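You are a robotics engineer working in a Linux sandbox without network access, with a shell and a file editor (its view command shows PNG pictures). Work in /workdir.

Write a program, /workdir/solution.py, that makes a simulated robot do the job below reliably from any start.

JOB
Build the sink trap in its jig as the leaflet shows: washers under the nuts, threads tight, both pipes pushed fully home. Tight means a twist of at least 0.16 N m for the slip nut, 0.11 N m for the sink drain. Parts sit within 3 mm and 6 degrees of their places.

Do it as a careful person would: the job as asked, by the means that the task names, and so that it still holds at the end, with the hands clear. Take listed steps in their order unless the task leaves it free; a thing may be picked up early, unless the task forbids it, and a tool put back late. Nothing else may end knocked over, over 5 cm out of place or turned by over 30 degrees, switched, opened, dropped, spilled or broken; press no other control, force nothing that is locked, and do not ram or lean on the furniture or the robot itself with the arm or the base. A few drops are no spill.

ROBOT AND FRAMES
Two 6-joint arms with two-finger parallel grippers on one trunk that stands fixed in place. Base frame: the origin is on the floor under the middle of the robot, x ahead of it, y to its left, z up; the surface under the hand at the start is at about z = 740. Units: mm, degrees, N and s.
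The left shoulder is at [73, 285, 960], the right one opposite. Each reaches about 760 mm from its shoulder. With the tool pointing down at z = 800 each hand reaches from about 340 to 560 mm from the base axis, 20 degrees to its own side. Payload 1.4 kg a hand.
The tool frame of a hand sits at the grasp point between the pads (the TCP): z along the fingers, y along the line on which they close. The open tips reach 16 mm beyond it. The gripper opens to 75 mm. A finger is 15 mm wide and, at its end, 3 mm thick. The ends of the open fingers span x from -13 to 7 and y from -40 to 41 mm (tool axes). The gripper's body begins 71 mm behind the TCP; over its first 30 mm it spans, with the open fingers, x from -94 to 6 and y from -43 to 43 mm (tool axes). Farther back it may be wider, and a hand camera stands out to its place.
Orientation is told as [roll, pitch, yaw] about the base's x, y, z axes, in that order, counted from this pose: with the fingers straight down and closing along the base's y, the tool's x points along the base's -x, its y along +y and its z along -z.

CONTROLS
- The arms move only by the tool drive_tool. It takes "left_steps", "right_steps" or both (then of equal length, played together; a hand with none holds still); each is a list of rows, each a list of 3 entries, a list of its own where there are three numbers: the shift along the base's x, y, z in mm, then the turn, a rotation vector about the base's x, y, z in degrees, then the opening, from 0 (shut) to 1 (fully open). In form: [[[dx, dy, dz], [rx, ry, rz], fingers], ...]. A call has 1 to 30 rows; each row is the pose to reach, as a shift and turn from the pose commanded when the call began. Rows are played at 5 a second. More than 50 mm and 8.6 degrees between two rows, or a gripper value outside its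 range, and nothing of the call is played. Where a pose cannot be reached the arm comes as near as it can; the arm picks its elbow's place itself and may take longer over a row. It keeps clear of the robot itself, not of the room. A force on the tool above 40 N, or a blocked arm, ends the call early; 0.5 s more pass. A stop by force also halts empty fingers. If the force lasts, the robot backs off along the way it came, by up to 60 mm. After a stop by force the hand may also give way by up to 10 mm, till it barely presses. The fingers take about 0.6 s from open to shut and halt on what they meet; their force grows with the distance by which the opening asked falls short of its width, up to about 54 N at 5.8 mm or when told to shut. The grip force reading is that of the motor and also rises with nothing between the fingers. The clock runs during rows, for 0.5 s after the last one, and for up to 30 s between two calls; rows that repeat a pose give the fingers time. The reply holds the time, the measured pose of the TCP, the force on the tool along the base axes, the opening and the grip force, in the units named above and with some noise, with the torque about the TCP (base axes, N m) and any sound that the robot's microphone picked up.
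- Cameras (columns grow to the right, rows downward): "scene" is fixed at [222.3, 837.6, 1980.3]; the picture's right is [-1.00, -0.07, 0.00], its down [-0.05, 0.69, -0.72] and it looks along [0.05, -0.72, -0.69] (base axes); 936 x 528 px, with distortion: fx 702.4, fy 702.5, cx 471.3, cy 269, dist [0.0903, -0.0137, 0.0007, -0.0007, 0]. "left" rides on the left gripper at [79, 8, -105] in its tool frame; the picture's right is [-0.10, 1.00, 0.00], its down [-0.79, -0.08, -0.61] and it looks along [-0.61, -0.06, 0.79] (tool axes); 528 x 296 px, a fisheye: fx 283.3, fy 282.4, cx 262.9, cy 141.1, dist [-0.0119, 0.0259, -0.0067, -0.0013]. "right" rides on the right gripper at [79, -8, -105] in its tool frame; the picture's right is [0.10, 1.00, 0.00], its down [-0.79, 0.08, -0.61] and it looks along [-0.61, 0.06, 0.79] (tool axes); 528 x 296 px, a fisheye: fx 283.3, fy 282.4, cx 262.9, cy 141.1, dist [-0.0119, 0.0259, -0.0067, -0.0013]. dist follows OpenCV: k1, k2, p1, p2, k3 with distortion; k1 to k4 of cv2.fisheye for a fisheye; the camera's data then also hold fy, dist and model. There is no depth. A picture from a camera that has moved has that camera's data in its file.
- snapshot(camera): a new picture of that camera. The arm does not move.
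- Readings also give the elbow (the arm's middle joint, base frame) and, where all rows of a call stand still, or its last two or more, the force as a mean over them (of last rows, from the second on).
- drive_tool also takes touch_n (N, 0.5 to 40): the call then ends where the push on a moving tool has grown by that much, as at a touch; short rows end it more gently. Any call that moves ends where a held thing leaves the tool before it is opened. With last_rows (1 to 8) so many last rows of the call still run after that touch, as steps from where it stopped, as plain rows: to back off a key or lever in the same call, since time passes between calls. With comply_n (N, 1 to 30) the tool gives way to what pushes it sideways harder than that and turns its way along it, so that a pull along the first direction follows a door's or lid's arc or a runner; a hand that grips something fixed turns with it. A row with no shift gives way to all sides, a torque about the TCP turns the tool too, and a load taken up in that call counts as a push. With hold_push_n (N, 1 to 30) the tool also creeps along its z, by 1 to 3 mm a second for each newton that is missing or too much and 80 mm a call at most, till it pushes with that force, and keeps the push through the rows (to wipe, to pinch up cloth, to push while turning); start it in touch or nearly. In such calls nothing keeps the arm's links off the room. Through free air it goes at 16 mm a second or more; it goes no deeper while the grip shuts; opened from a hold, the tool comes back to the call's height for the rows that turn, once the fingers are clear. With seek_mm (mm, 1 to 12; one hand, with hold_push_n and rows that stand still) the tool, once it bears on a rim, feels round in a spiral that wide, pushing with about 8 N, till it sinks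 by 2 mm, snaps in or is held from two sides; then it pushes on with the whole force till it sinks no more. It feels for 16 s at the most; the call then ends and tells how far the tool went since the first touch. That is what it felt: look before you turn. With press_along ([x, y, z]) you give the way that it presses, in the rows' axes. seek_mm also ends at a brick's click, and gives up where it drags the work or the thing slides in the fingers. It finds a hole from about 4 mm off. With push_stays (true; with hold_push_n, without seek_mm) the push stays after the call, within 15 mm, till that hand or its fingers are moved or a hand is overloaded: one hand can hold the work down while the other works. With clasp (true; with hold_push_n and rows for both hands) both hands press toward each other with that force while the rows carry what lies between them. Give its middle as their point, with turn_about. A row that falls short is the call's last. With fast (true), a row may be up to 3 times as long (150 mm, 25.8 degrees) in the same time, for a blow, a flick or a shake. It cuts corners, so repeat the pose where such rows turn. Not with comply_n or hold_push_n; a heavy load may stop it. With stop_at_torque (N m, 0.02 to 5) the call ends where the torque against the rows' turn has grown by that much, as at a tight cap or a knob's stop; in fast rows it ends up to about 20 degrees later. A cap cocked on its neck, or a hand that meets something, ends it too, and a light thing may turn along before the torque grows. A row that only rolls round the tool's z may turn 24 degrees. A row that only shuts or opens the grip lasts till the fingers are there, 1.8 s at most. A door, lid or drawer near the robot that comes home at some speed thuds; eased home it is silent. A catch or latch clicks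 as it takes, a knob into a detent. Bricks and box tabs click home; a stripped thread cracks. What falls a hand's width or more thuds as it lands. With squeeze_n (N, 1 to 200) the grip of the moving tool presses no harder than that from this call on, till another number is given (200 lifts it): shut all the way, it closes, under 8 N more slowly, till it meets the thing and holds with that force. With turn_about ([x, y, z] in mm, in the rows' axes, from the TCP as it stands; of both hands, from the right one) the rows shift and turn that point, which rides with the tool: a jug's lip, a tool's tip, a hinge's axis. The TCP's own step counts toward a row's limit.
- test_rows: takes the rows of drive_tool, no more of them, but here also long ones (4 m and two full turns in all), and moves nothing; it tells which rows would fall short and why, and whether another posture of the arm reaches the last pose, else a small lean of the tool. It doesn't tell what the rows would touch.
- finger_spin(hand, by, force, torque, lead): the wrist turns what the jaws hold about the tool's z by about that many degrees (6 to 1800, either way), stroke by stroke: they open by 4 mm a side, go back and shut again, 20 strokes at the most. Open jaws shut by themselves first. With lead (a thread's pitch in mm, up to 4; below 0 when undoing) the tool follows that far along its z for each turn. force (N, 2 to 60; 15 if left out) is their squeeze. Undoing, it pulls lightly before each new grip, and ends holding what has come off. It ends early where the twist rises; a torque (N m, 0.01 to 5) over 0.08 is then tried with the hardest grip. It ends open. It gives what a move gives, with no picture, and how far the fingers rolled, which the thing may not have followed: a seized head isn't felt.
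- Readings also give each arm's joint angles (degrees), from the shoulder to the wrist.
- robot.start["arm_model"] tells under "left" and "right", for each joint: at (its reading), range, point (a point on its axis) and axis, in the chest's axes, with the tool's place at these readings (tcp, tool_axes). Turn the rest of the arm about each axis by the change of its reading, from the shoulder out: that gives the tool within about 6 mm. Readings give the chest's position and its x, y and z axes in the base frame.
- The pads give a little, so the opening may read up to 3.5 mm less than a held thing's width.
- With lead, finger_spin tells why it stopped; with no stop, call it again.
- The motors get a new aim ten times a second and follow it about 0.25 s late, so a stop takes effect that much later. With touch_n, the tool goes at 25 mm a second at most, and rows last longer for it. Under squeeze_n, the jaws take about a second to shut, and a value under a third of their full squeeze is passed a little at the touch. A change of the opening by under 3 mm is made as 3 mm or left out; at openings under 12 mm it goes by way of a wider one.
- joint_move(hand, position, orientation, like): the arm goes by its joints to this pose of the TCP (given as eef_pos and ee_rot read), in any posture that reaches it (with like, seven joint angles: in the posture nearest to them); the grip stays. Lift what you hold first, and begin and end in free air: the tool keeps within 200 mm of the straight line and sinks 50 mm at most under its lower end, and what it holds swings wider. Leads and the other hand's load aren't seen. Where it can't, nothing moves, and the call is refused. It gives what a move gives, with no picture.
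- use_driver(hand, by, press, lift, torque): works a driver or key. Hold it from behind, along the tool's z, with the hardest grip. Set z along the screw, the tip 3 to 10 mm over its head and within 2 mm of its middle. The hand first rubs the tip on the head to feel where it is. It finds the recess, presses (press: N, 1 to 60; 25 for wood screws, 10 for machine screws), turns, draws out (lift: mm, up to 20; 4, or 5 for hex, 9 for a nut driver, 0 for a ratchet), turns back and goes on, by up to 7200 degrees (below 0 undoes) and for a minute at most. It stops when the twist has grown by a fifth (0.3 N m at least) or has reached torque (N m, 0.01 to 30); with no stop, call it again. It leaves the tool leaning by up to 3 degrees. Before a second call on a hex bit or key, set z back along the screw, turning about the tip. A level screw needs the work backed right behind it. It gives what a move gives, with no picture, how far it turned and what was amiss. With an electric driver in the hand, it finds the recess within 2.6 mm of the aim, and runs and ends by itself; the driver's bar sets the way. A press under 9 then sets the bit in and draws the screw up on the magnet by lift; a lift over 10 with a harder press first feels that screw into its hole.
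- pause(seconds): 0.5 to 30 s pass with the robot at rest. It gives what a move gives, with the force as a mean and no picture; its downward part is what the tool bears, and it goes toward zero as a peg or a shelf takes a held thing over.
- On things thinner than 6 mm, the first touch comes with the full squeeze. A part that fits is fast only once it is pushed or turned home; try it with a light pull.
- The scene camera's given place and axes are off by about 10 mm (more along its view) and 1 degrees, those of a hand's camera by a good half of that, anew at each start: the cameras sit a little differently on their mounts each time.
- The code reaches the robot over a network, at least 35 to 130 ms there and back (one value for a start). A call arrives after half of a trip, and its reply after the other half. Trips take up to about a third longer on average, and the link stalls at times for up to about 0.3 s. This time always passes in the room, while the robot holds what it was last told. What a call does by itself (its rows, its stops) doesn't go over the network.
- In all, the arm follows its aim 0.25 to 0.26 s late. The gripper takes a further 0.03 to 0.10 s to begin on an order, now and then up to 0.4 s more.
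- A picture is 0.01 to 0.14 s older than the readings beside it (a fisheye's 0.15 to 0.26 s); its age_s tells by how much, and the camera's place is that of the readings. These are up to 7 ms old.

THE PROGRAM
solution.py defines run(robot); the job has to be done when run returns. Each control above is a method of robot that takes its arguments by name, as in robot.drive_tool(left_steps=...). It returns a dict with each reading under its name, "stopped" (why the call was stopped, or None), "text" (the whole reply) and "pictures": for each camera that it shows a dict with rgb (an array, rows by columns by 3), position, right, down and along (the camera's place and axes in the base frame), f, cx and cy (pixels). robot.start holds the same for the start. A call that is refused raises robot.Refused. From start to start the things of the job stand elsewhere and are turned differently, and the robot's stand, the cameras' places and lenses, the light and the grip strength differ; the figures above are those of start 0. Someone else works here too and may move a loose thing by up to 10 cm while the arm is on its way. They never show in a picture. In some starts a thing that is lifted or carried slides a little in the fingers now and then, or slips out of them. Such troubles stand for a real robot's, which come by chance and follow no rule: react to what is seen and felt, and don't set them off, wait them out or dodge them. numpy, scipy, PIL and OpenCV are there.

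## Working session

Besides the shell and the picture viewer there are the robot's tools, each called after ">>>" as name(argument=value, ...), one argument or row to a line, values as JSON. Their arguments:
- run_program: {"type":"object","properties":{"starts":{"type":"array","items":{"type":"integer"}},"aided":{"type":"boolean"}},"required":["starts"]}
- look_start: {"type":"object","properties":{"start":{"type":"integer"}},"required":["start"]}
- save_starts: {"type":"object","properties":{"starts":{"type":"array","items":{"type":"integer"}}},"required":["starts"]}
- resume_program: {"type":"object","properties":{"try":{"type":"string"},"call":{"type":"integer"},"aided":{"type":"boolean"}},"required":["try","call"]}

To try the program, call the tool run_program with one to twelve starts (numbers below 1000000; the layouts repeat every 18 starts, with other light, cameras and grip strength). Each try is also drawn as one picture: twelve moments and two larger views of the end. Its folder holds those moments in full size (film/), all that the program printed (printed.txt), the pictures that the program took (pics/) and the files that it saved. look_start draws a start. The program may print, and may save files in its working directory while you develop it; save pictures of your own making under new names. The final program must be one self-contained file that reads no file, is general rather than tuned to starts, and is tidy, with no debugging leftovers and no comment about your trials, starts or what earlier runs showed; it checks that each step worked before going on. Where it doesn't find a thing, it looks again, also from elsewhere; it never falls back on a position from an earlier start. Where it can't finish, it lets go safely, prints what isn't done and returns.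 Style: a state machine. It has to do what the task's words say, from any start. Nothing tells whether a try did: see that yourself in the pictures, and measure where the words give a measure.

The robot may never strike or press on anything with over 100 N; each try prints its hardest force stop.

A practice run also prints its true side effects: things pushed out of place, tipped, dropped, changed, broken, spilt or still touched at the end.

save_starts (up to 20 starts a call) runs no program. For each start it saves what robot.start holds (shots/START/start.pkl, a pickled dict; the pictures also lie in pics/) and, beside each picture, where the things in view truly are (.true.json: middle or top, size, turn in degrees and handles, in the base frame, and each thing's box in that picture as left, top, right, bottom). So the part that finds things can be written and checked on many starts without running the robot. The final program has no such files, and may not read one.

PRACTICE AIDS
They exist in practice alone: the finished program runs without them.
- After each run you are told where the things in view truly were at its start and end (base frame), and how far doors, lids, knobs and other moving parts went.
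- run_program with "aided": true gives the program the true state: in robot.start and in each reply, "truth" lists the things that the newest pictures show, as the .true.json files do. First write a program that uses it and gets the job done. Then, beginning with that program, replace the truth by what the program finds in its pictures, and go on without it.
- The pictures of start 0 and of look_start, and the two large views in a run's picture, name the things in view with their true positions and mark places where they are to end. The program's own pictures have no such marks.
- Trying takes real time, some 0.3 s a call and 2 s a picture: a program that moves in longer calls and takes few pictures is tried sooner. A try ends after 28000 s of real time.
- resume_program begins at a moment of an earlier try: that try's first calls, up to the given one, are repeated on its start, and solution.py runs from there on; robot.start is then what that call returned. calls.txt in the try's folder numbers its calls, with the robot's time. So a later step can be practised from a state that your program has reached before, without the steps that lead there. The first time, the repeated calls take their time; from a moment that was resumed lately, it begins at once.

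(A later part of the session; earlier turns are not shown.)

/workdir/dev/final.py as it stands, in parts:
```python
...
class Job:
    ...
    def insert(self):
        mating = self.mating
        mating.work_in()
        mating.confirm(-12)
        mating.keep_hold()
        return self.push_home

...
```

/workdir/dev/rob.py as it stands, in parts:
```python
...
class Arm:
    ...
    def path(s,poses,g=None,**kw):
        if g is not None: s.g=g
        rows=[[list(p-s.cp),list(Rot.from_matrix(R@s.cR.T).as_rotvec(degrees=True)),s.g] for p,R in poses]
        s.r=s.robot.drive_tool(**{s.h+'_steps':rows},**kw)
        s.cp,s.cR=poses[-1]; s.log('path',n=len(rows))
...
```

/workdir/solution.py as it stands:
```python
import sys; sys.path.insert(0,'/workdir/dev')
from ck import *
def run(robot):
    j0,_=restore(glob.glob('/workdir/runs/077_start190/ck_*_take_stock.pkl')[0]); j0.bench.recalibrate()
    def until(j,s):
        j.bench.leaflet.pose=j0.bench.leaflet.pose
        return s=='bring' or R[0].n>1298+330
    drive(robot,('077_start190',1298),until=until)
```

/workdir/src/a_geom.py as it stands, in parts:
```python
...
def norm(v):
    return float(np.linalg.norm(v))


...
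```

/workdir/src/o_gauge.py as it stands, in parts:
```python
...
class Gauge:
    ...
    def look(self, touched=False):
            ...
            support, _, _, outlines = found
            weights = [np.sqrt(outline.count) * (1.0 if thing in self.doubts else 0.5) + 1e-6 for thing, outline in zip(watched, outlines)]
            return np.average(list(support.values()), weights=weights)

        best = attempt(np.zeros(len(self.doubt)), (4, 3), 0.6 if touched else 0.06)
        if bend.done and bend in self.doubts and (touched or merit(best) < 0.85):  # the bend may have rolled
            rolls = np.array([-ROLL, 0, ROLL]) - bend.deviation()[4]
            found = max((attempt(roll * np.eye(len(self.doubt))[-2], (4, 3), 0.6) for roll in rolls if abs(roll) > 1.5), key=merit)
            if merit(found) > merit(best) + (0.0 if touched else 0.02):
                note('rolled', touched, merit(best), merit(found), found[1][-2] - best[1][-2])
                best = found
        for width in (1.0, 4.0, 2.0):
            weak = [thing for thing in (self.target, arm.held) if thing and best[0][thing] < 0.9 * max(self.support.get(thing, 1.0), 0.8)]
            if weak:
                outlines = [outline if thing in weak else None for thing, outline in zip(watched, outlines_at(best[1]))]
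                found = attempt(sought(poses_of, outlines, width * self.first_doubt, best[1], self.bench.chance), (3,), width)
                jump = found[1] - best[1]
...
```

```bash
cd /workdir/dev; sed -i 's/(0.0 if touched else 0.02)/(0.0 if touched else 0.03)/' ../src/o_gauge.py; sed -n 8,40p ../runs/077_start191/log.txt | cut -c1-200; echo; sed -n 455,502p ../runs/077_start184/log.txt | cut -c1-210
```

```text
154 still there slip nut 0.96
154 still there wall arm 0.94
154 still there wall flange 0.73
154 still there gasket 0.61
154 still there sink drain 0.74
154 still there strainer 0.84
207 STOCK board:402,-404,747/0 bend:540,65,760/87 washe:371,-327,766/0 washe:368,-397,766/0 nut:724,56,750/0 nut:360,0,750/0 tailp:490,-144,766/89 arm:495,-621,755/90 flang:434,237,748/0 gaske:364,-46
207 STATE foresee  t=518 cpu=82
207 IN THE WAY ['tailpiece', 'slip nut']
207 STATE choose  t=518 cpu=83
207 STATE plan tailpiece t=518 cpu=83
207 PLAN tailpiece pick r z38 t30 j3=122 o8 | put r z38 t15 j3=93 o22
207 STATE handle tailpiece t=518 cpu=86
208   path right 3 22.0 0.12
213   spotted tailpiece 0.54 [ 0.7 -0.3  1.4  1.4  1.6  0.9]
216 #gauge r tailpiece 0.75/220 drift [-0.   0.   0.   0.  -0.   0.1] tailpiece [-0.2  0.3  0.  -0.3 -0.4  0.9]
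221 #gauge r tailpiece 0.73/220 drift [-0.  -0.1 -0.1 -0.2  0.2 -0.1] tailpiece [ 0.1  0.9 -0.2  0.6  0.7 -0.8]
222 STOPPED drive_tool stopped in row 2 (right hand): the force on the tool passed its limit at 40 N (the readings are from after the stop); the commanded pose is now the measured one
222 TROUBLE the right hand ran into something
222 STATE recover tailpiece t=559 cpu=89
224 STATE plan tailpiece t=563 cpu=89
224 STATE search tailpiece t=563 cpu=89
267 still there peg board 0.86
267 still there trap bend 0.96
267 still there slip washer 0.47
267 still there slip washer 0.59
267 still there slip nut 0.99
267 still there slip nut 0.97
267 still there wall arm 0.93
267 still there wall flange 0.77
267 still there gasket 0.6
267 still there sink drain 0.77
267 still there strainer 0.89

848 #gauge r jig 0.82/57 bend 0.88/26 washer 0.00/8 washer 0.00/5 nut 0.37/107 nut 0.53/64 tailpiece 0.42/218 arm 0.98/143 drift [ 0.1  0.  -0.  -0.1  0.  -0. ] arm [-0.1  0.1  0.5 -0.5  0.1 -0.5] bend [ 0.4 -0
848 spin -0.97
851 #gauge r jig 0.83/59 bend 0.86/28 washer 0.00/7 washer 0.00/6 nut 0.44/121 nut 0.65/62 tailpiece 0.61/217 arm 0.99/142 drift [-0.   0.   0.  -0.   0.2 -0.1] arm [ 0.  -0.   0.   0.5  0.1  0.4] bend [-0.   0
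851 spin -0.32
852 push 4.0 True [-0. -2.  6.] [0.08 0.01 0.09] -2.31 [-0.9  1.2 -0.4  0.2 -0.   0.1]
853 push 8.0 True [ 0.  3. 12.] [0.13 0.18 0.25] -2.31 [-1.   0.5 -0.7  0.9 -0.5 -0.1]
854 #gauge r jig 0.84/61 bend 0.89/28 washer 0.00/6 washer 0.00/7 nut 0.61/125 nut 0.72/61 tailpiece 0.90/218 arm 0.99/139 drift [-0.  -0.   0.1  0.3  0.2 -0.2] arm [ 0.1 -0.1 -0.1  0.7  0.2  0.9] bend [ 0.1  0
855 push 12.0 True [ 0.  3. 14.] [0.12 0.1  0.36] -2.19 [-0.6  0.4  0.   0.5 -0.4 -0.2]
856 push 16.0 True [-2. -3. 18.] [-0.01 -0.13  0.53] -2.19 [-1.   0.2  0.   1.  -0.7 -0.4]
857 #gauge r jig 0.81/58 bend 0.89/28 washer 0.00/7 washer 0.00/7 nut 0.53/125 nut 0.80/61 tailpiece 0.90/218 arm 0.99/139 drift [-0.1 -0.   0.1  0.2 -0.1 -0.1] arm [ 0.1  0.   0.  -0.   0.2 -0.1] bend [-0.1  0
858 push 20.0 False [-3. -7. 19.] [ 0.21 -0.28  0.63] -2.23 [-0.1 -0.4 -0.3  0.6 -0.  -0.6]
859 push 24.0 False [-1. -2. 19.] [ 0.28 -0.11  0.53] -2.23 [ 0.5 -1.9 -0.3  1.  -0.1 -0.9]
860 STOPPED drive_tool stopped in row 6 (right hand): the arm was blocked (hand on something outside); the commanded pose is now the measured one
860 push 28.0 False [ 0. -0.  3.] [0.13 0.08 0.19] -2.23 [-2.3 -2.  -5.5  1.3  1.1 -1. ]
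861 STOPPED drive_tool stopped in row 7 (right hand): the arm was blocked (hand on something outside); the commanded pose is now the measured one
861 push 32.0 False [ 1. -0.  2.] [0.04 0.06 0.07] -2.23 [-2.8 -2.5 -6.   2.   1.  -1.1]
862 STOPPED drive_tool stopped in row 8 (right hand): the arm was blocked (hand on something outside); the commanded pose is now the measured one
862 push 36.0 False [ 0. -0.  3.] [ 0.04 -0.02  0.19] -2.23 [-2.6 -2.6 -6.3  2.6  1.3 -1.6]
863 STOPPED drive_tool stopped in row 8 (right hand): the arm was blocked (hand on something outside); the commanded pose is now the measured one
863 push 40.0 False [ 1. -1.  4.] [0.01 0.01 0.2 ] -2.23 [-2.5 -2.5 -6.6  2.7  1.6 -1.9]
865 #gauge r jig 0.58/57 bend 0.96/28 washer 0.00/8 washer 0.00/7 nut 0.54/112 nut 0.58/64 tailpiece 0.40/219 arm 0.99/130 drift [-0.   0.  -0.  -0.4  0.3  0. ] arm [ 0.2 -0.  -0.4 -0.   0.5 -1.2] bend [-0.   0
865 TROUBLE the wall arm does not go home
865 STATE recover wall arm t=1517 cpu=194
868 STATE examine wall arm t=1523 cpu=194
868   path right 3 22.0 0.12
874 #gauge r jig 0.94/308 bend 0.90/89 washer 0.00/2 washer 0.00/4 nut 0.77/84 nut 0.75/87 tailpiece 0.83/99 arm 0.94/94 drift [-0.   0.   0.   0.2  0.1 -0. ] arm [-0.5  0.2 -0.5 -1.6  1.6  0.3] bend [-0.1 -0.5
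874 #watched 1 [-1.  -0.2  1.3 -1.8  1.8 -0.4]
876 #gauge r jig 0.91/371 bend 0.88/40 washer 0.00/0 washer 0.00/0 nut 0.00/5 nut 0.85/26 tailpiece 0.00/0 arm 0.97/133 drift [ 0.  -0.   0.   0.1  0.1  0.2] arm [-0.1 -0.2 -0.2  1.1 -1.9 -0.8] bend [ 0.1  0.  
876 #watched 2 [-0.5  0.1  1.1 -0.8 -0.1 -1.2]
876 EXAMINED wall arm -1.1 0.6 1.4 bend [-5.2  0.   0.7  0.5  5.2 -0.9] arm 506 -39 871 y-92 t5
876 STATE push_home wall arm t=1540 cpu=195
876 grasp 423.34 right 35.54 32.0 0
880 #gauge r jig 0.96/324 bend 0.76/42 washer 0.00/2 washer 0.00/3 nut 0.83/83 nut 0.88/52 tailpiece 0.77/98 arm 0.97/106 drift [ 0.1 -0.1  0.   0.   0.1  0. ] arm [ 0.   0.  -0.   0.1 -0.1 -0.5] bend [ 0.1  0.
884 #gauge r jig 0.95/304 bend 0.80/35 washer 0.00/2 washer 0.00/0 nut 0.65/74 nut 0.59/32 tailpiece 0.70/99 arm 0.97/117 drift [ 0.1 -0.  -0.  -0.2  0.1 -0. ] arm [ 0.  -0.  -0.1 -0.1 -0.2 -0.1] bend [ 0.1 -0.
887 #gauge r jig 0.93/294 bend 0.85/27 washer 0.00/0 washer 0.00/0 nut 0.74/70 nut 0.71/21 tailpiece 0.70/46 arm 0.91/127 drift [-0.   0.1 -0.  -0.2  0.  -0. ] arm [ 0.  -0.  -0.2 -0.  -0.3 -0.2] bend [-0.1  0.
889 #gauge r jig 0.93/314 bend 0.81/26 washer 0.00/1 washer 0.00/0 nut 0.70/50 nut 0.91/32 tailpiece 0.63/41 arm 0.99/74 drift [-0.   0.   0.  -0.   0.   0.1] arm [-0.   0.1  0.2 -0.6 -0.1  0.4] bend [-0.1  0. 
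889 spin -1.5
893 #gauge r jig 0.96/312 bend 0.79/24 washer 0.00/0 washer 0.00/0 nut 0.67/57 nut 0.83/30 tailpiece 0.49/39 arm 1.00/74 drift [ 0.   0.   0.   0.1 -0.  -0. ] arm [-0.  -0.  -0.1  0.4 -0.  -0. ] bend [-0.1  0.1
893 spin 0.05
894 push 4.0 True [1. 0. 6.] [ 0.2  -0.01 -0.03] -0.92 [ 1.4  1.4  1.1  0.4 -0.3  0.1]
895 push 8.0 True [ 0. -0. 11.] [0.38 0.01 0.03] -0.92 [ 2.3  3.4  2.3  0.7 -0.7  0.2]
896 #gauge r jig 0.95/312 bend 0.78/23 washer 0.00/1 washer 0.00/0 nut 0.62/58 nut 0.85/27 tailpiece 0.58/38 arm 1.00/73 drift [-0.1 -0.   0.2  0.8  0.2  0. ] arm [ 0.  -0.  -0.1  0.2  0.   0. ] bend [-0.   0. 
897 push 12.0 True [-0. -1. 13.] [ 0.51 -0.19  0.04] -0.82 [ 0.3  0.2 -0.2  0.2 -0.  -0.2]
898 push 16.0 True [ 0. -2. 14.] [ 0.47 -0.04  0.05] -0.82 [ 0.1 -0.  -0.9  0.3 -0.  -0.3]
899 #gauge r jig 0.91/313 bend 0.91/23 washer 0.00/1 washer 0.00/0 nut 0.65/57 nut 0.78/27 tailpiece 0.59/34 arm 1.00/73 drift [-0.  -0.   0.1  0.1  0.1 -0. ] arm [-0.  -0.  -0.   0.1  0.  -0.2] bend [-0.1 -0. 
900 SOUND heard snap
900 push 20.0 False [-2. -2. 14.] [ 0.35 -0.12  0.04] -0.82 [ 0.5 -0.9 -1.1 -0.1  0.1 -0.1]
900 push 24.0 False [-2. -2. 14.] [ 0.35 -0.12  0.04] -0.82 [ 0.5 -0.9 -1.1 -0.1  0.1 -0.1]
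```

```bash
cd /workdir/dev; python t_mock.py 15 9 2>&1 | grep -v "in place" | tail -8; cp -r ../src ../bak/src_079; python build.py && cp final.py ../solution.py && cp final.py ../bak/final_079.py; wc -l ../solution.py; grep -n "note(\|open(\|pickle\|truth\|import " ../solution.py; head -30 ../solution.py; python -c "
import ast,sys; sys.path.insert(0,'/workdir'); import solution; print('imports ok', solution.run)"; grep -n -A12 "best = attempt(np.zeros" ../solution.py; cat t_mock.py | head -50
```

```text
The trap is built.
15 sim 1054 cpu 30 568
[2.75 1.5 ] -> [-0.1  1.5]
[-0.45  1.5 ] -> [-0.45 -0.25]
The trap is built.
9 sim 1159 cpu 42 609
[2.75 1.5 ] -> [-0.1  1.5]
[-0.45  1.5 ] -> [-0.45 -0.25]
unused local edges eye
unused local edges step
unused local distance P
unused local surface step
unused local edges eye
3571 lines; longest 140 ; over 140: 0
3570 ../solution.py
10:import collections
11:import contextlib
12:import copy
13:import functools
14:import heapq
15:import itertools
17:import cv2
18:import numpy as np
19:from scipy.optimize import least_squares, minimize
20:from scipy.spatial import ConvexHull
21:from scipy.spatial.distance import cdist
22:from scipy.spatial.transform import Rotation
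"""Builds a sink trap in its jig, in the leaflet's order, with two arms and their hand cameras.

Each thing has a solid model whose outline is fitted to the pictures. The jig, seen in many postures, calibrates the
arms and their cameras; the parts are then found on the table. For each part a route of picks, hand-overs and rests
is planned that ends in a grip from which the camera sees the joint. The part is steered home by sight, then pushed
till it snaps or turned till it is tight, and looked at before the next one is begun.

The state machine is the class Job, at the end of this file.
"""
import collections
import contextlib
import copy
import functools
import heapq
import itertools

import cv2
import numpy as np
from scipy.optimize import least_squares, minimize
from scipy.spatial import ConvexHull
from scipy.spatial.distance import cdist
from scipy.spatial.transform import Rotation

cv2.setNumThreads(1)

# ---------------------------------------------------------------- geometry
# Lengths are mm, angles degrees, poses 4 x 4 matrices (or stacks of them).

TABLE_Z = 740.0
UP = np.array([0.0, 0.0, 1.0])
imports ok <function run at 0x7fc5db473b00>
2477:        best = attempt(np.zeros(len(self.doubt)), (4, 3), 0.6 if touched else 0.06)
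2478-        if bend.done and bend in self.doubts and (touched or merit(best) < 0.85):  # the bend may have rolled
2479-            rolls = np.array([-ROLL, 0, ROLL]) - bend.deviation()[4]
2480-            found = max((attempt(roll * np.eye(len(self.doubt))[-2], (4, 3), 0.6) for roll in rolls if abs(roll) > 1.5), key=merit)
2481-            if merit(found) > merit(best) + (0.0 if touched else 0.03):
2482-                best = found
2483-        for width in (1.0, 4.0, 2.0):
2484-            weak = [thing for thing in (self.target, arm.held) if thing and best[0][thing] < 0.9 * max(self.support.get(thing, 1.0), 0.8)]
2485-            if weak:
2486-                outlines = [outline if thing in weak else None for thing, outline in zip(watched, outlines_at(best[1]))]
2487-                found = attempt(sought(poses_of, outlines, width * self.first_doubt, best[1], self.bench.chance), (3,), width)
2488-                jump = found[1] - best[1]
2489-                if merit(found) > merit(best) + 0.03 + 0.004 * jump @ np.linalg.solve(self.first_doubt, jump):
"""dry run against an ideal robot without pictures, to catch slips of the pen"""
from plan0 import *
import inspect as ins, core
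class Ideal:
    class Refused(Exception): pass
    def __init__(s):
        s.start=Mock.start; s.t=0; s.strokes=0
    def attach(s,job): s.job=job; s.q={a.name:a.q.copy() for a in job.bench.arms}; s.w={'left':75,'right':75}; s.k={a.name:a.links for a in job.bench.arms}; s.true={n:q.copy() for n,q in s.q.items()}
    def reply(s):
        r=dict(stopped=None,time=s.t); names=[f.function for f in ins.stack(0)]
        for n,q in s.true.items():
            T=s.k[n].tool(q); r[n+'_eef_pos']=T[:3,3]; r[n+'_ee_rot']=Rotation.from_matrix((T@TOOL_DOWN)[:3,:3]).as_euler('xyz',degrees=True)
            r[n+'_joint angles']=np.insert(q,2,0); r[n+'_gripper_width']=s.w[n]; r[n+'_contact_force']=[0,0,0]; r[n+'_grip_force']=0
            r[n+'_torque']=[0,0,.4*('turn' in names and s.strokes>2)]
        if 'push' in names: r['heard']='snap'
        if 'turn' in names and 'grip' in names: s.strokes+=.5
        if 'let_go' in names: s.strokes=0
        return r
    def joint_move(s,hand,position,orientation,like): s.q[hand]=np.delete(like,2); s.true[hand]=s.q[hand].copy(); return s.reply()
    def drive_tool(s,squeeze_n=None,**k):
        (key,rows),=k.items(); n=key[:-6]; assert len(rows)<=30; T0=s.k[n].tool(s.q[n]); prev=np.zeros(6); arm=next(a for a in s.job.bench.arms if a.name==n)
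        fr={f.function:f.frame for f in ins.stack(0)}
        for d,r,f in rows:
            x=np.array(d+r); assert norm(x[:3]-prev[:3])<50 and norm(difference(displaced(T0,prev),displaced(T0,x))[3:])<8.6; prev=x
            s.q[n]=s.k[n].joints(displaced(T0,x)); s.t+=.2; c=s.q[n]-arm.balance(s.q[n]); b=arm.band(c)
            if 'push' not in fr and 'shake' not in fr: s.true[n]=np.clip(s.true[n],c-b,c+b)
        if 'shake' in fr: s.true[n]=arm.readings_for(arm.links.joints(fr['shake'].f_locals['goals'][-1]))
        if f>0: s.w[n]=75*f
        elif 'close_on' in fr: s.w[n]=fr['close_on'].f_locals['move'].width-1
        elif 'take_hold' in fr: s.w[n]=fr['take_hold'].f_locals['self'].width-1
        s.t+=.5
        return s.reply()
def look(g,touched=False):
    g.support={t:.9 for t in g.watched()}; g.in_view={t:100 for t in g.support}; p=g.target
    if isinstance(p,Part) and p.fitted and 'let_go' in [f.function for f in ins.stack(0)]+['let_go']*(p.how!=SCREWED_ON and p.how!=PUSHED_IN): p.local=likeness(p,p.place,p.local)
    return g.support
Gauge.look=look; Bench.look=lambda s,a:None; Bench.judge=lambda s,t,g,*a,**k:(.9,g); Job.look_for_thread=lambda s:(setattr(s,'thread_known',True),s.plan)[1]
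core.watch_flange=lambda b,f:(setattr(f,"local",f.place),True)[1]
NOTES['spotted']=lambda *a:None; NOTES['state']=lambda j,s:log('STATE',s.__name__,j.part.name if j.part else '')
for s in sys.argv[1:]:
    job=load(s); robot=Ideal(); robot.attach(job); R[0]=Proxy(robot); open('log.txt','w')
    for a in job.bench.arms: a.robot=R[0]
    t=time.time(); job.run(job.foresee); print(s,'sim %.0f cpu %.0f'%(robot.t,time.time()-t),R[0].n); os.system('grep TROUBLE log.txt')
    bend=job.bench.parts[0]
    for lean in ((1.5,-3,0),(1.5,.2,0)):
        bend.local=bend.place@about(bend.pivot,turn(np.array(lean,float))); r=job.bench.righting(); job.stand_upright(); print(r,'->',job.bench.righting())
    os.system('grep shove log.txt | tail -12')
```

>>> run_program(
  starts=[210,211,212,213,214,215,216,217,218,219,220,221],
  aided=false,
)

```text
start 210: the program ran to its end; ended at 2324 s after 1325 calls; force stops 0; side effects: none; picture: runs/079_start210/film.png
truly, at the start (base frame, mm): trap bend middle [533.0, 163.0, 760.0], turned -89.0 degrees; slip washer middle [523.0, -192.0, 767.0], turned -88.0 degrees; slip washer middle [525.0, -262.0, 767.0], turned -88.0 degrees; wall flange middle [265.0, 220.0, 748.0], turned 40.0 degrees; tailpiece gasket middle [527.0, -332.0, 767.0], turned -88.0 degrees; drain strainer middle [630.0, -85.0, 757.0], turned 71.0 degrees; slip nut middle [326.0, -27.0, 750.0], turned -128.0 degrees; slip nut middle [654.0, 60.0, 750.0], turned -70.0 degrees; chrome tailpiece middle [395.0, -293.0, 756.0], turned 111.0 degrees; wall arm middle [460.0, -487.0, 756.0], turned -32.0 degrees; sink drain middle [507.0, 378.0, 759.0], turned -81.0 degrees
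truly, at the end (base frame, mm): trap bend middle [510.0, -25.0, 817.0], turned -90.0 degrees; wall flange middle [510.0, -188.0, 907.0], turned 0.0 degrees; drain strainer middle [510.0, 14.0, 971.0], turned 72.0 degrees; slip nut middle [510.0, -66.0, 861.0], turned 51.0 degrees; slip nut middle [510.0, 14.0, 881.0], turned 95.0 degrees; chrome tailpiece middle [510.0, 14.0, 897.0], turned -145.0 degrees; wall arm middle [510.0, -135.0, 879.0], turned -90.0 degrees; sink drain middle [510.0, 14.0, 947.0], turned -126.0 degrees; peg board middle [560.0, -266.0, 757.0], turned -88.0 degrees
The trap bend is in place.
The slip washer is in place.
The slip washer is in place.
The slip nut is in place.
The slip washer is in place.
The slip nut is in place.
Trouble: the left arm cannot reach that far.
The tailpiece is in place.
The wall arm is in place.
Trouble: the wall flange has slipped.
The wall flange is in place.
The gasket is in place.
The sink drain is in place.
The strainer is in place.
The trap is built.

start 211: the program ran to its end; ended at 2570 s after 1395 calls; force stops 0; side effects: none; picture: runs/079_start211/film.png
truly, at the start (base frame, mm): trap bend middle [512.0, 82.0, 760.0], turned -93.0 degrees; slip washer middle [454.0, -304.0, 767.0], turned -90.0 degrees; slip washer middle [454.0, -374.0, 767.0], turned -90.0 degrees; wall flange middle [512.0, 356.0, 748.0], turned 155.0 degrees; tailpiece gasket middle [454.0, -444.0, 767.0], turned -90.0 degrees; drain strainer middle [482.0, -647.0, 757.0], turned -77.0 degrees; slip nut middle [268.0, -73.0, 750.0], turned 115.0 degrees; slip nut middle [430.0, 218.0, 750.0], turned 165.0 degrees; chrome tailpiece middle [397.0, -526.0, 756.0], turned -65.0 degrees; wall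 arm middle [536.0, -561.0, 756.0], turned 0.0 degrees; sink drain middle [640.0, 29.0, 759.0], turned -119.0 degrees; peg board middle [489.0, -379.0, 757.0], turned -90.0 degrees
truly, at the end (base frame, mm): trap bend middle [510.0, -125.0, 817.0], turned -90.0 degrees; wall flange middle [513.0, -287.0, 908.0], turned -179.0 degrees; drain strainer middle [511.0, -85.0, 971.0], turned -8.0 degrees; slip nut middle [511.0, -166.0, 861.0], turned -105.0 degrees; slip nut middle [511.0, -86.0, 881.0], turned -19.0 degrees; chrome tailpiece middle [511.0, -86.0, 897.0], turned -131.0 degrees; wall arm middle [512.0, -235.0, 879.0], turned -89.0 degrees; sink drain middle [512.0, -86.0, 947.0], turned -148.0 degrees; peg board middle [489.0, -379.0, 757.0], turned -90.0 degrees
The trap bend is in place.
The slip washer is in place.
The slip washer is in place.
The slip nut is in place.
The slip washer is in place.
The slip nut is in place.
The tailpiece is in place.
The wall arm is in place.
Trouble: the wall flange does not go on.
The wall flange is in place.
The gasket is in place.
The sink drain is in place.
The strainer is in place.
The wall flange is in place.
The trap is built.

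start 212: the program ran to its end; ended at 2471 s after 1431 calls; force stops 0; side effects: none; picture: runs/079_start212/film.png
truly, at the start (base frame, mm): trap bend middle [524.0, 191.0, 760.0], turned -77.0 degrees; slip washer middle [448.0, -196.0, 767.0], turned -98.0 degrees; slip washer middle [439.0, -265.0, 767.0], turned -98.0 degrees; wall flange middle [277.0, 61.0, 748.0], turned -48.0 degrees; tailpiece gasket middle [430.0, -334.0, 767.0], turned -98.0 degrees; drain strainer middle [636.0, -65.0, 757.0], turned 166.0 degrees; slip nut middle [636.0, 324.0, 750.0], turned -164.0 degrees; slip nut middle [626.0, 36.0, 750.0], turned -67.0 degrees; chrome tailpiece middle [377.0, -181.0, 756.0], turned 47.0 degrees; wall arm middle [477.0, -491.0, 756.0], turned 2.0 degrees; sink drain middle [518.0, 468.0, 759.0], turned 119.0 degrees; peg board middle [473.0, -275.0, 757.0], turned -98.0 degrees
truly, at the end (base frame, mm): trap bend middle [510.0, -25.0, 817.0], turned -90.0 degrees; wall flange middle [511.0, -185.0, 909.0], turned -1.0 degrees; drain strainer middle [511.0, 15.0, 970.0], turned 146.0 degrees; slip nut middle [511.0, -65.0, 861.0], turned 7.0 degrees; slip nut middle [511.0, 15.0, 881.0], turned 114.0 degrees; chrome tailpiece middle [511.0, 15.0, 896.0], turned -149.0 degrees; wall arm middle [511.0, -135.0, 880.0], turned -90.0 degrees; sink drain middle [511.0, 15.0, 947.0], turned 58.0 degrees; peg board middle [473.0, -275.0, 757.0], turned -98.0 degrees
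The trap bend is in place.
The slip washer is in place.
The slip washer is in place.
The slip nut is in place.
The slip washer is in place.
The slip nut is in place.
The tailpiece is in place.
The wall arm is in place.
The wall flange is in place.
The gasket is in place.
The sink drain is in place.
The strainer is in place.
The wall flange is in place.
The trap is built.

start 213: the program ran to its end; ended at 2420 s after 1339 calls; force stops 0; side effects: none; picture: runs/079_start213/film.png
truly, at the start (base frame, mm): trap bend middle [545.0, 175.0, 760.0], turned -67.0 degrees; slip washer middle [402.0, -175.0, 767.0], turned -105.0 degrees; slip washer middle [384.0, -242.0, 767.0], turned -105.0 degrees; wall flange middle [564.0, 393.0, 748.0], turned -105.0 degrees; tailpiece gasket middle [366.0, -310.0, 767.0], turned -105.0 degrees; drain strainer middle [600.0, -94.0, 757.0], turned 84.0 degrees; slip nut middle [407.0, 310.0, 750.0], turned 63.0 degrees; slip nut middle [615.0, -26.0, 750.0], turned 13.0 degrees; chrome tailpiece middle [431.0, -49.0, 764.0], turned 177.0 degrees; wall arm middle [457.0, -468.0, 756.0], turned 9.0 degrees; sink drain middle [312.0, 318.0, 759.0], turned -100.0 degrees; peg board middle [416.0, -256.0, 757.0], turned -105.0 degrees
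truly, at the end (base frame, mm): trap bend middle [510.0, -26.0, 817.0], turned -90.0 degrees; wall flange middle [510.0, -186.0, 908.0], turned -1.0 degrees; drain strainer middle [509.0, 15.0, 970.0], turned 56.0 degrees; slip nut middle [510.0, -65.0, 861.0], turned -100.0 degrees; slip nut middle [510.0, 15.0, 881.0], turned -152.0 degrees; chrome tailpiece middle [510.0, 15.0, 897.0], turned -161.0 degrees; wall arm middle [510.0, -135.0, 880.0], turned -90.0 degrees; sink drain middle [510.0, 15.0, 947.0], turned 163.0 degrees; peg board middle [416.0, -256.0, 757.0], turned -105.0 degrees
The trap bend is in place.
The slip washer is in place.
The slip washer is in place.
The slip nut is in place.
The slip washer is in place.
The slip nut is in place.
The tailpiece is in place.
The wall arm is in place.
The wall flange is in place.
The gasket is in place.
The sink drain is in place.
The strainer is in place.
The wall flange is in place.
The trap is built.

start 214: the program ran to its end; ended at 1940 s after 917 calls; force stops 0; side effects: tr washer0 is still touched; picture: runs/079_start214/film.png
truly, at the start (base frame, mm): trap bend middle [445.0, 215.0, 760.0], turned -73.0 degrees; slip washer middle [499.0, -158.0, 767.0], turned -81.0 degrees; slip washer middle [510.0, -227.0, 767.0], turned -81.0 degrees; wall flange middle [651.0, 384.0, 748.0], turned -117.0 degrees; tailpiece gasket middle [520.0, -296.0, 767.0], turned -81.0 degrees; drain strainer middle [604.0, 95.0, 757.0], turned -142.0 degrees; slip nut middle [367.0, 538.0, 750.0], turned -91.0 degrees; slip nut middle [559.0, 357.0, 750.0], turned -14.0 degrees; chrome tailpiece middle [558.0, -118.0, 770.0], turned -95.0 degrees; wall arm middle [434.0, -441.0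, 756.0], turned 13.0 degrees; sink drain middle [468.0, 384.0, 759.0], turned -52.0 degrees; peg board middle [545.0, -227.0, 757.0], turned -81.0 degrees
truly, at the end (base frame, mm): trap bend middle [510.0, 25.0, 817.0], turned -90.0 degrees; slip washer middle [255.0, 457.0, 1041.0], turned -46.0 degrees; slip washer middle [510.0, 61.0, 885.0], turned -68.0 degrees; wall flange middle [651.0, 384.0, 748.0], turned -117.0 degrees; tailpiece gasket middle [520.0, -296.0, 767.0], turned -81.0 degrees; drain strainer middle [259.0, -47.0, 757.0], turned -161.0 degrees; slip nut middle [367.0, 538.0, 750.0], turned -91.0 degrees; slip nut middle [509.0, 62.0, 883.0], turned 154.0 degrees; chrome tailpiece middle [558.0, -118.0, 770.0], turned -95.0 degrees; wall arm middle [434.0, -441.0, 756.0], turned 13.0 degrees; sink drain middle [468.0, 384.0, 759.0], turned -52.0 degrees; peg board middle [545.0, -227.0, 757.0], turned -81.0 degrees
The trap bend is in place.
The slip washer is in place.
The slip washer is in place.
The slip nut is in place.
Trouble: the fingers did not close on the slip washer.
Trouble: the slip washer is not in the trap.
Trouble: the slip washer was not found.
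Trouble: the slip washer is not in the trap.
Trouble: the slip washer was not found.
Trouble: the slip washer is not in the trap.
Trouble: the slip washer was not found.
Trouble: the slip washer is not in the trap.
Trouble: the slip washer was not found.
Gave up: the slip washer was not found.
Not done: slip washer, slip nut, tailpiece, wall arm, wall flange, gasket, sink drain, strainer.

start 215: the program ran to its end; ended at 2370 s after 1266 calls; force stops 0; side effects: none; picture: runs/079_start215/film.png
truly, at the start (base frame, mm): trap bend middle [573.0, -357.0, 760.0], turned -98.0 degrees; slip washer middle [267.0, -548.0, 767.0], turned -138.0 degrees; slip washer middle [215.0, -594.0, 767.0], turned -138.0 degrees; wall flange middle [677.0, -135.0, 748.0], turned -152.0 degrees; tailpiece gasket middle [163.0, -641.0, 767.0], turned -138.0 degrees; drain strainer middle [98.0, -529.0, 757.0], turned 170.0 degrees; slip nut middle [711.0, -230.0, 750.0], turned 153.0 degrees; slip nut middle [669.0, 9.0, 750.0], turned 152.0 degrees; chrome tailpiece middle [394.0, -599.0, 756.0], turned -37.0 degrees; wall arm middle [165.0, -841.0, 756.0], turned -61.0 degrees; sink drain middle [474.0, -12.0, 759.0], turned -29.0 degrees; peg board middle [235.0, -624.0, 757.0], turned -138.0 degrees
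truly, at the end (base frame, mm): trap bend middle [379.0, -414.0, 817.0], turned -135.0 degrees; wall flange middle [268.0, -528.0, 910.0], turned -44.0 degrees; drain strainer middle [410.0, -386.0, 970.0], turned 170.0 degrees; slip nut middle [352.0, -442.0, 862.0], turned -75.0 degrees; slip nut middle [408.0, -385.0, 881.0], turned -108.0 degrees; chrome tailpiece middle [409.0, -385.0, 896.0], turned 125.0 degrees; wall arm middle [303.0, -492.0, 881.0], turned -134.0 degrees; sink drain middle [410.0, -385.0, 946.0], turned -96.0 degrees; peg board middle [235.0, -624.0, 757.0], turned -138.0 degrees; trap leaflet middle [528.0, -711.0, 873.0], turned -139.0 degrees
The trap bend is in place.
The slip washer is in place.
The slip washer is in place.
The slip nut is in place.
The slip washer is in place.
The slip nut is in place.
The tailpiece is in place.
The wall arm is in place.
The wall flange is in place.
The gasket is in place.
The sink drain is in place.
The strainer is in place.
The trap is built.

start 216: the program ran to its end; ended at 2317 s after 1274 calls; force stops 0; side effects: none; picture: runs/079_start216/film.png
truly, at the start (base frame, mm): trap bend middle [417.0, -285.0, 760.0], turned -140.0 degrees; slip washer middle [204.0, -555.0, 767.0], turned -137.0 degrees; slip washer middle [153.0, -603.0, 767.0], turned -137.0 degrees; wall flange middle [635.0, -175.0, 748.0], turned -111.0 degrees; tailpiece gasket middle [102.0, -651.0, 767.0], turned -137.0 degrees; drain strainer middle [144.0, -486.0, 757.0], turned 79.0 degrees; slip nut middle [355.0, -113.0, 750.0], turned 49.0 degrees; slip nut middle [630.0, -320.0, 750.0], turned 127.0 degrees; chrome tailpiece middle [344.0, -588.0, 756.0], turned 3.0 degrees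; wall arm middle [-11.0, -764.0, 756.0], turned -47.0 degrees; sink drain middle [493.0, -31.0, 759.0], turned 52.0 degrees; peg board middle [174.0, -632.0, 757.0], turned -137.0 degrees
truly, at the end (base frame, mm): trap bend middle [343.0, -449.0, 817.0], turned -135.0 degrees; wall flange middle [234.0, -564.0, 910.0], turned -43.0 degrees; drain strainer middle [376.0, -423.0, 970.0], turned -34.0 degrees; slip nut middle [316.0, -478.0, 862.0], turned 155.0 degrees; slip nut middle [373.0, -421.0, 881.0], turned -76.0 degrees; chrome tailpiece middle [374.0, -421.0, 896.0], turned 28.0 degrees; wall arm middle [268.0, -528.0, 881.0], turned -134.0 degrees; sink drain middle [375.0, -422.0, 946.0], turned -25.0 degrees; peg board middle [173.0, -632.0, 757.0], turned -137.0 degrees; trap leaflet middle [584.0, -668.0, 873.0], turned -126.0 degrees
The trap bend is in place.
The slip washer is in place.
The slip washer is in place.
The slip nut is in place.
The slip washer is in place.
The slip nut is in place.
The tailpiece is in place.
The wall arm is in place.
The wall flange is in place.
The gasket is in place.
The sink drain is in place.
The strainer is in place.
The wall flange is in place.
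The trap is built.

start 217: the program ran to its end; ended at 2760 s after 1615 calls; force stops 0; side effects: none; picture: runs/079_start217/film.png
truly, at the start (base frame, mm): trap bend middle [517.0, 174.0, 760.0], turned -90.0 degrees; slip washer middle [471.0, -193.0, 767.0], turned -85.0 degrees; slip washer middle [476.0, -263.0, 767.0], turned -85.0 degrees; wall flange middle [489.0, 330.0, 748.0], turned -113.0 degrees; tailpiece gasket middle [482.0, -333.0, 767.0], turned -85.0 degrees; drain strainer middle [394.0, -252.0, 757.0], turned 10.0 degrees; slip nut middle [295.0, 123.0, 750.0], turned -59.0 degrees; slip nut middle [644.0, 113.0, 750.0], turned 88.0 degrees; chrome tailpiece middle [661.0, -154.0, 756.0], turned -165.0 degrees; wall arm middle [592.0, -501.0, 756.0], turned -23.0 degrees; sink drain middle [331.0, 347.0, 759.0], turned -101.0 degrees; peg board middle [512.0, -265.0, 757.0], turned -85.0 degrees
truly, at the end (base frame, mm): trap bend middle [510.0, -25.0, 817.0], turned -90.0 degrees; wall flange middle [511.0, -186.0, 909.0], turned -179.0 degrees; slip nut middle [509.0, -65.0, 861.0], turned 102.0 degrees; slip nut middle [509.0, 15.0, 881.0], turned -95.0 degrees; chrome tailpiece middle [508.0, 15.0, 896.0], turned 129.0 degrees; wall arm middle [510.0, -135.0, 880.0], turned -89.0 degrees; sink drain middle [508.0, 15.0, 947.0], turned 171.0 degrees; peg board middle [511.0, -265.0, 757.0], turned -86.0 degrees
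The trap bend is in place.
The slip washer is in place.
The slip washer is in place.
The slip nut is in place.
The slip washer is in place.
The slip nut is in place.
Trouble: the right arm cannot reach that far.
Trouble: the right arm cannot reach that far.
Trouble: the tailpiece is not where it should be.
The tailpiece is in place.
The wall arm is in place.
The wall flange is in place.
The gasket is in place.
The sink drain is in place.
The strainer is in place.
The wall flange is in place.
The trap is built.

start 218: the program ran to its end; ended at 3339 s after 1817 calls; force stops 0; side effects: none; picture: runs/079_start218/film.png
truly, at the start (base frame, mm): trap bend middle [585.0, 273.0, 760.0], turned -93.0 degrees; slip washer middle [383.0, -86.0, 767.0], turned -103.0 degrees; slip washer middle [367.0, -154.0, 767.0], turned -103.0 degrees; wall flange middle [596.0, 476.0, 748.0], turned -172.0 degrees; tailpiece gasket middle [351.0, -222.0, 767.0], turned -103.0 degrees; drain strainer middle [622.0, 54.0, 757.0], turned 138.0 degrees; slip nut middle [485.0, 388.0, 750.0], turned -85.0 degrees; slip nut middle [417.0, 575.0, 750.0], turned -92.0 degrees; chrome tailpiece middle [421.0, -256.0, 770.0], turned 168.0 degrees; wall arm middle [493.0, -395.0, 756.0], turned -5.0 degrees; sink drain middle [724.0, 393.0, 759.0], turned 127.0 degrees; peg board middle [400.0, -167.0, 757.0], turned -103.0 degrees
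truly, at the end (base frame, mm): trap bend middle [510.0, 75.0, 817.0], turned -90.0 degrees; wall flange middle [513.0, -85.0, 909.0], turned -179.0 degrees; drain strainer middle [511.0, 116.0, 970.0], turned 158.0 degrees; slip nut middle [511.0, 35.0, 861.0], turned 79.0 degrees; slip nut middle [511.0, 115.0, 881.0], turned 30.0 degrees; chrome tailpiece middle [511.0, 115.0, 896.0], turned -74.0 degrees; wall arm middle [512.0, -34.0, 880.0], turned -89.0 degrees; sink drain middle [511.0, 116.0, 947.0], turned -144.0 degrees; peg board middle [400.0, -167.0, 757.0], turned -103.0 degrees
The trap bend is in place.
The slip washer is in place.
The slip washer is in place.
The slip nut is in place.
The slip washer is in place.
The slip nut is in place.
The tailpiece is in place.
The wall arm is in place.
The wall flange is in place.
The gasket is in place.
Trouble: the hand was stopped while lifting the sink drain.
Trouble: the left arm was stopped on its way.
The sink drain is in place.
The strainer is in place.
The wall flange is in place.
The trap is built.

start 219: the program ran to its end; ended at 2588 s after 1465 calls; force stops 0; side effects: none; picture: runs/079_start219/film.png
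truly, at the start (base frame, mm): trap bend middle [462.0, 214.0, 760.0], turned -86.0 degrees; slip washer middle [400.0, -109.0, 767.0], turned -110.0 degrees; slip washer middle [375.0, -175.0, 767.0], turned -110.0 degrees; wall flange middle [515.0, 473.0, 748.0], turned 51.0 degrees; tailpiece gasket middle [351.0, -241.0, 767.0], turned -110.0 degrees; drain strainer middle [650.0, -163.0, 757.0], turned -48.0 degrees; slip nut middle [326.0, 272.0, 750.0], turned 149.0 degrees; slip nut middle [370.0, 443.0, 750.0], turned 153.0 degrees; chrome tailpiece middle [613.0, -283.0, 756.0], turned 68.0 degrees; wall arm middle [467.0, -449.0, 756.0], turned -23.0 degrees; sink drain middle [591.0, 356.0, 759.0], turned -114.0 degrees; peg board middle [407.0, -192.0, 757.0], turned -110.0 degrees
truly, at the end (base frame, mm): trap bend middle [510.0, 25.0, 817.0], turned -90.0 degrees; wall flange middle [508.0, -134.0, 909.0], turned -2.0 degrees; drain strainer middle [510.0, 66.0, 970.0], turned -42.0 degrees; slip nut middle [510.0, -15.0, 862.0], turned -61.0 degrees; slip nut middle [510.0, 65.0, 881.0], turned -69.0 degrees; chrome tailpiece middle [510.0, 65.0, 896.0], turned 164.0 degrees; wall arm middle [509.0, -84.0, 881.0], turned -91.0 degrees; sink drain middle [510.0, 66.0, 947.0], turned -159.0 degrees; peg board middle [406.0, -192.0, 757.0], turned -111.0 degrees
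The trap bend is in place.
The slip washer is in place.
The slip washer is in place.
The slip nut is in place.
The slip washer is in place.
The slip nut is in place.
Trouble: the tailpiece lies a little way from where it was.
The tailpiece is in place.
The wall arm is in place.
The wall flange is in place.
The gasket is in place.
The sink drain is in place.
The strainer is in place.
The trap is built.

start 220: the program ran to its end; ended at 2441 s after 1331 calls; force stops 0; side effects: none; picture: runs/079_start220/film.png
truly, at the start (base frame, mm): trap bend middle [439.0, 243.0, 760.0], turned -82.0 degrees; slip washer middle [448.0, -98.0, 767.0], turned -98.0 degrees; slip washer middle [438.0, -167.0, 767.0], turned -98.0 degrees; wall flange middle [410.0, 603.0, 748.0], turned 153.0 degrees; tailpiece gasket middle [428.0, -236.0, 767.0], turned -98.0 degrees; drain strainer middle [606.0, -209.0, 757.0], turned 178.0 degrees; slip nut middle [515.0, 454.0, 750.0], turned -87.0 degrees; slip nut middle [533.0, 554.0, 750.0], turned 168.0 degrees; chrome tailpiece middle [640.0, 131.0, 756.0], turned 165.0 degrees; wall arm middle [462.0, -400.0, 756.0], turned 20.0 degrees; sink drain middle [606.0, 433.0, 759.0], turned -42.0 degrees; peg board middle [472.0, -177.0, 757.0], turned -98.0 degrees
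truly, at the end (base frame, mm): trap bend middle [510.0, 75.0, 817.0], turned -90.0 degrees; wall flange middle [510.0, -84.0, 908.0], turned 180.0 degrees; drain strainer middle [511.0, 115.0, 970.0], turned 162.0 degrees; slip nut middle [511.0, 35.0, 861.0], turned 82.0 degrees; slip nut middle [511.0, 115.0, 881.0], turned -60.0 degrees; chrome tailpiece middle [511.0, 115.0, 896.0], turned 169.0 degrees; wall arm middle [510.0, -35.0, 880.0], turned -91.0 degrees; sink drain middle [511.0, 115.0, 947.0], turned -84.0 degrees; peg board middle [472.0, -177.0, 757.0], turned -98.0 degrees
The trap bend is in place.
The slip washer is in place.
The slip washer is in place.
The slip nut is in place.
The slip washer is in place.
The slip nut is in place.
The tailpiece is in place.
Trouble: the wall arm does not go home.
The wall arm is in place.
Trouble: the wall flange sticks on its way in.
The wall flange is in place.
The gasket is in place.
The sink drain is in place.
The strainer is in place.
The trap is built.

start 221: the program ran to its end; ended at 2710 s after 1539 calls; force stops 0; side effects: none; picture: runs/079_start221/film.png
truly, at the start (base frame, mm): trap bend middle [640.0, 215.0, 760.0], turned -91.0 degrees; slip washer middle [440.0, -155.0, 767.0], turned -93.0 degrees; slip washer middle [436.0, -225.0, 767.0], turned -93.0 degrees; wall flange middle [714.0, 398.0, 748.0], turned 102.0 degrees; tailpiece gasket middle [432.0, -295.0, 767.0], turned -93.0 degrees; drain strainer middle [512.0, 24.0, 769.0], turned -24.0 degrees; slip nut middle [503.0, 489.0, 750.0], turned -14.0 degrees; slip nut middle [513.0, 372.0, 750.0], turned 176.0 degrees; chrome tailpiece middle [539.0, -493.0, 756.0], turned 175.0 degrees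; wall arm middle [584.0, -411.0, 756.0], turned 0.0 degrees; sink drain middle [391.0, 289.0, 759.0], turned 141.0 degrees; peg board middle [471.0, -232.0, 757.0], turned -93.0 degrees
truly, at the end (base frame, mm): trap bend middle [560.0, 25.0, 817.0], turned -90.0 degrees; wall flange middle [561.0, -134.0, 908.0], turned 0.0 degrees; drain strainer middle [563.0, 65.0, 970.0], turned -14.0 degrees; slip nut middle [561.0, 65.0, 881.0], turned 139.0 degrees; slip nut middle [561.0, -15.0, 861.0], turned -12.0 degrees; chrome tailpiece middle [562.0, 65.0, 896.0], turned -92.0 degrees; wall arm middle [561.0, -85.0, 880.0], turned -90.0 degrees; sink drain middle [562.0, 65.0, 947.0], turned 114.0 degrees; peg board middle [471.0, -232.0, 757.0], turned -93.0 degrees
The trap bend is in place.
The slip washer is in place.
The slip washer is in place.
The slip nut is in place.
The slip washer is in place.
The slip nut is in place.
Trouble: the right arm was stopped on its way.
The tailpiece is in place.
The wall arm is in place.
The wall flange is in place.
The gasket is in place.
The sink drain is in place.
The strainer is in place.
The trap is built.
```

```bash
cd /workdir; cmp solution.py bak/final_079.py && echo "solution.py is the tested file"; ls runs/079_start216 runs/079_start216/film; ls runs/079_start216/pics | tail -5; ls runs/079_start216/pics | grep -c true; cat > dev/t25.py <<'E'
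import numpy as np
# true end positions as reported: bend, yaw of the jig, then flange, wall arm, drain, strainer
R={210:((510,-25),-90,(510,-188,907),(510,-135,879),(510,14,947),(510,14,971)),
211:((510,-125),-90,(513,-287,908),(512,-235,879),(512,-86,947),(511,-85,971)),
212:((510,-25),-90,(511,-185,909),(511,-135,880),(511,15,947),(511,15,970)),
213:((510,-25),-90,(510,-186,908),(510,-135,880),(510,15,947),(509,15,970)),
215:((378.9,-413.7),-135,(268,-528,910),(303,-492,881),(410,-385,946),(410,-386,970)),
216:((343.3,-449.3),-135,(234,-564,910),(268,-528,881),(375,-422,946),(376,-423,970)),
217:((510,-25),-90,(511,-186,909),(510,-135,880),(508,15,947),None),
218:((510,75),-90,(513,-85,909),(512,-34,880),(511,116,947),(511,116,970)),
219:((510,25),-90,(508,-134,909),(509,-84,881),(510,66,947),(510,66,970)),
220:((510,75),-90,(510,-84,908),(510,-35,880),(511,115,947),(511,115,970)),
221:((560,25),-90,(561,-134,908),(561,-85,880),(562,65,947),(563,65,970))}
for s,(c,yaw,*P) in R.items():
    u=np.array([np.cos(np.radians(yaw)),np.sin(np.radians(yaw))]); v=np.array([-u[1],u[0]]); out=[]
    for name,p,x,z in zip(('flange','arm','drain','strainer'),P,(160,110,-40,-40),(909,880,947,970.5)):
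        if p is None: out.append(name+' not listed'); continue
        d=np.array(p[:2])-c-x*u; out.append('%s %.1f (along %+.1f across %+.1f)'%(name,np.linalg.norm([*d,p[2]-z]),d@u,d@v))
    print(s,'; '.join(out))
E
python dev/t25.py
```

```text
solution.py is the tested file
runs/079_start216:
calls.txt
film
film.png
pics
printed.txt
solution.py

runs/079_start216/film:
00_0s.png
01_52s.png
02_120s.png
03_194s.png
04_349s.png
05_543s.png
06_833s.png
07_1081s.png
08_1341s.png
09_1570s.png
10_1930s.png
11_2317s.png
992_right.png
996_right.json
996_right.png
997_right.json
997_right.png
0
210 flange 3.6 (along +3.0 across -0.0); arm 1.0 (along -0.0 across -0.0); drain 1.0 (along +1.0 across +0.0); strainer 1.1 (along +1.0 across +0.0)
211 flange 3.7 (along +2.0 across +3.0); arm 2.2 (along +0.0 across +2.0); drain 2.2 (along +1.0 across +2.0); strainer 1.1 (along +0.0 across +1.0)
212 flange 1.0 (along +0.0 across +1.0); arm 1.0 (along +0.0 across +1.0); drain 1.0 (along +0.0 across +1.0); strainer 1.1 (along +0.0 across +1.0)
213 flange 1.4 (along +1.0 across -0.0); arm 0.0 (along -0.0 across -0.0); drain 0.0 (along +0.0 across +0.0); strainer 1.1 (along -0.0 across -1.0)
215 flange 2.7 (along -0.8 across +2.4); arm 2.2 (along -1.0 across +1.7); drain 3.0 (along -2.3 across +1.7); strainer 2.9 (along -1.6 across +2.4)
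216 flange 4.3 (along -1.6 across +3.8); arm 2.8 (along -1.1 across +2.4); drain 3.7 (along -1.7 across +3.1); strainer 4.9 (along -1.7 across +4.5)
217 flange 1.4 (along +1.0 across +1.0); arm 0.0 (along -0.0 across -0.0); drain 2.0 (along -0.0 across -2.0); strainer not listed
218 flange 3.0 (along +0.0 across +3.0); arm 2.2 (along -1.0 across +2.0); drain 1.4 (along -1.0 across +1.0); strainer 1.5 (along -1.0 across +1.0)
219 flange 2.2 (along -1.0 across -2.0); arm 1.7 (along -1.0 across -1.0); drain 1.0 (along -1.0 across +0.0); strainer 1.1 (along -1.0 across +0.0)
220 flange 1.4 (along -1.0 across -0.0); arm 0.0 (along -0.0 across -0.0); drain 1.0 (along +0.0 across +1.0); strainer 1.1 (along +0.0 across +1.0)
221 flange 1.7 (along -1.0 across +1.0); arm 1.0 (along +0.0 across +1.0); drain 2.0 (along +0.0 across +2.0); strainer 3.0 (along +0.0 across +3.0)
```

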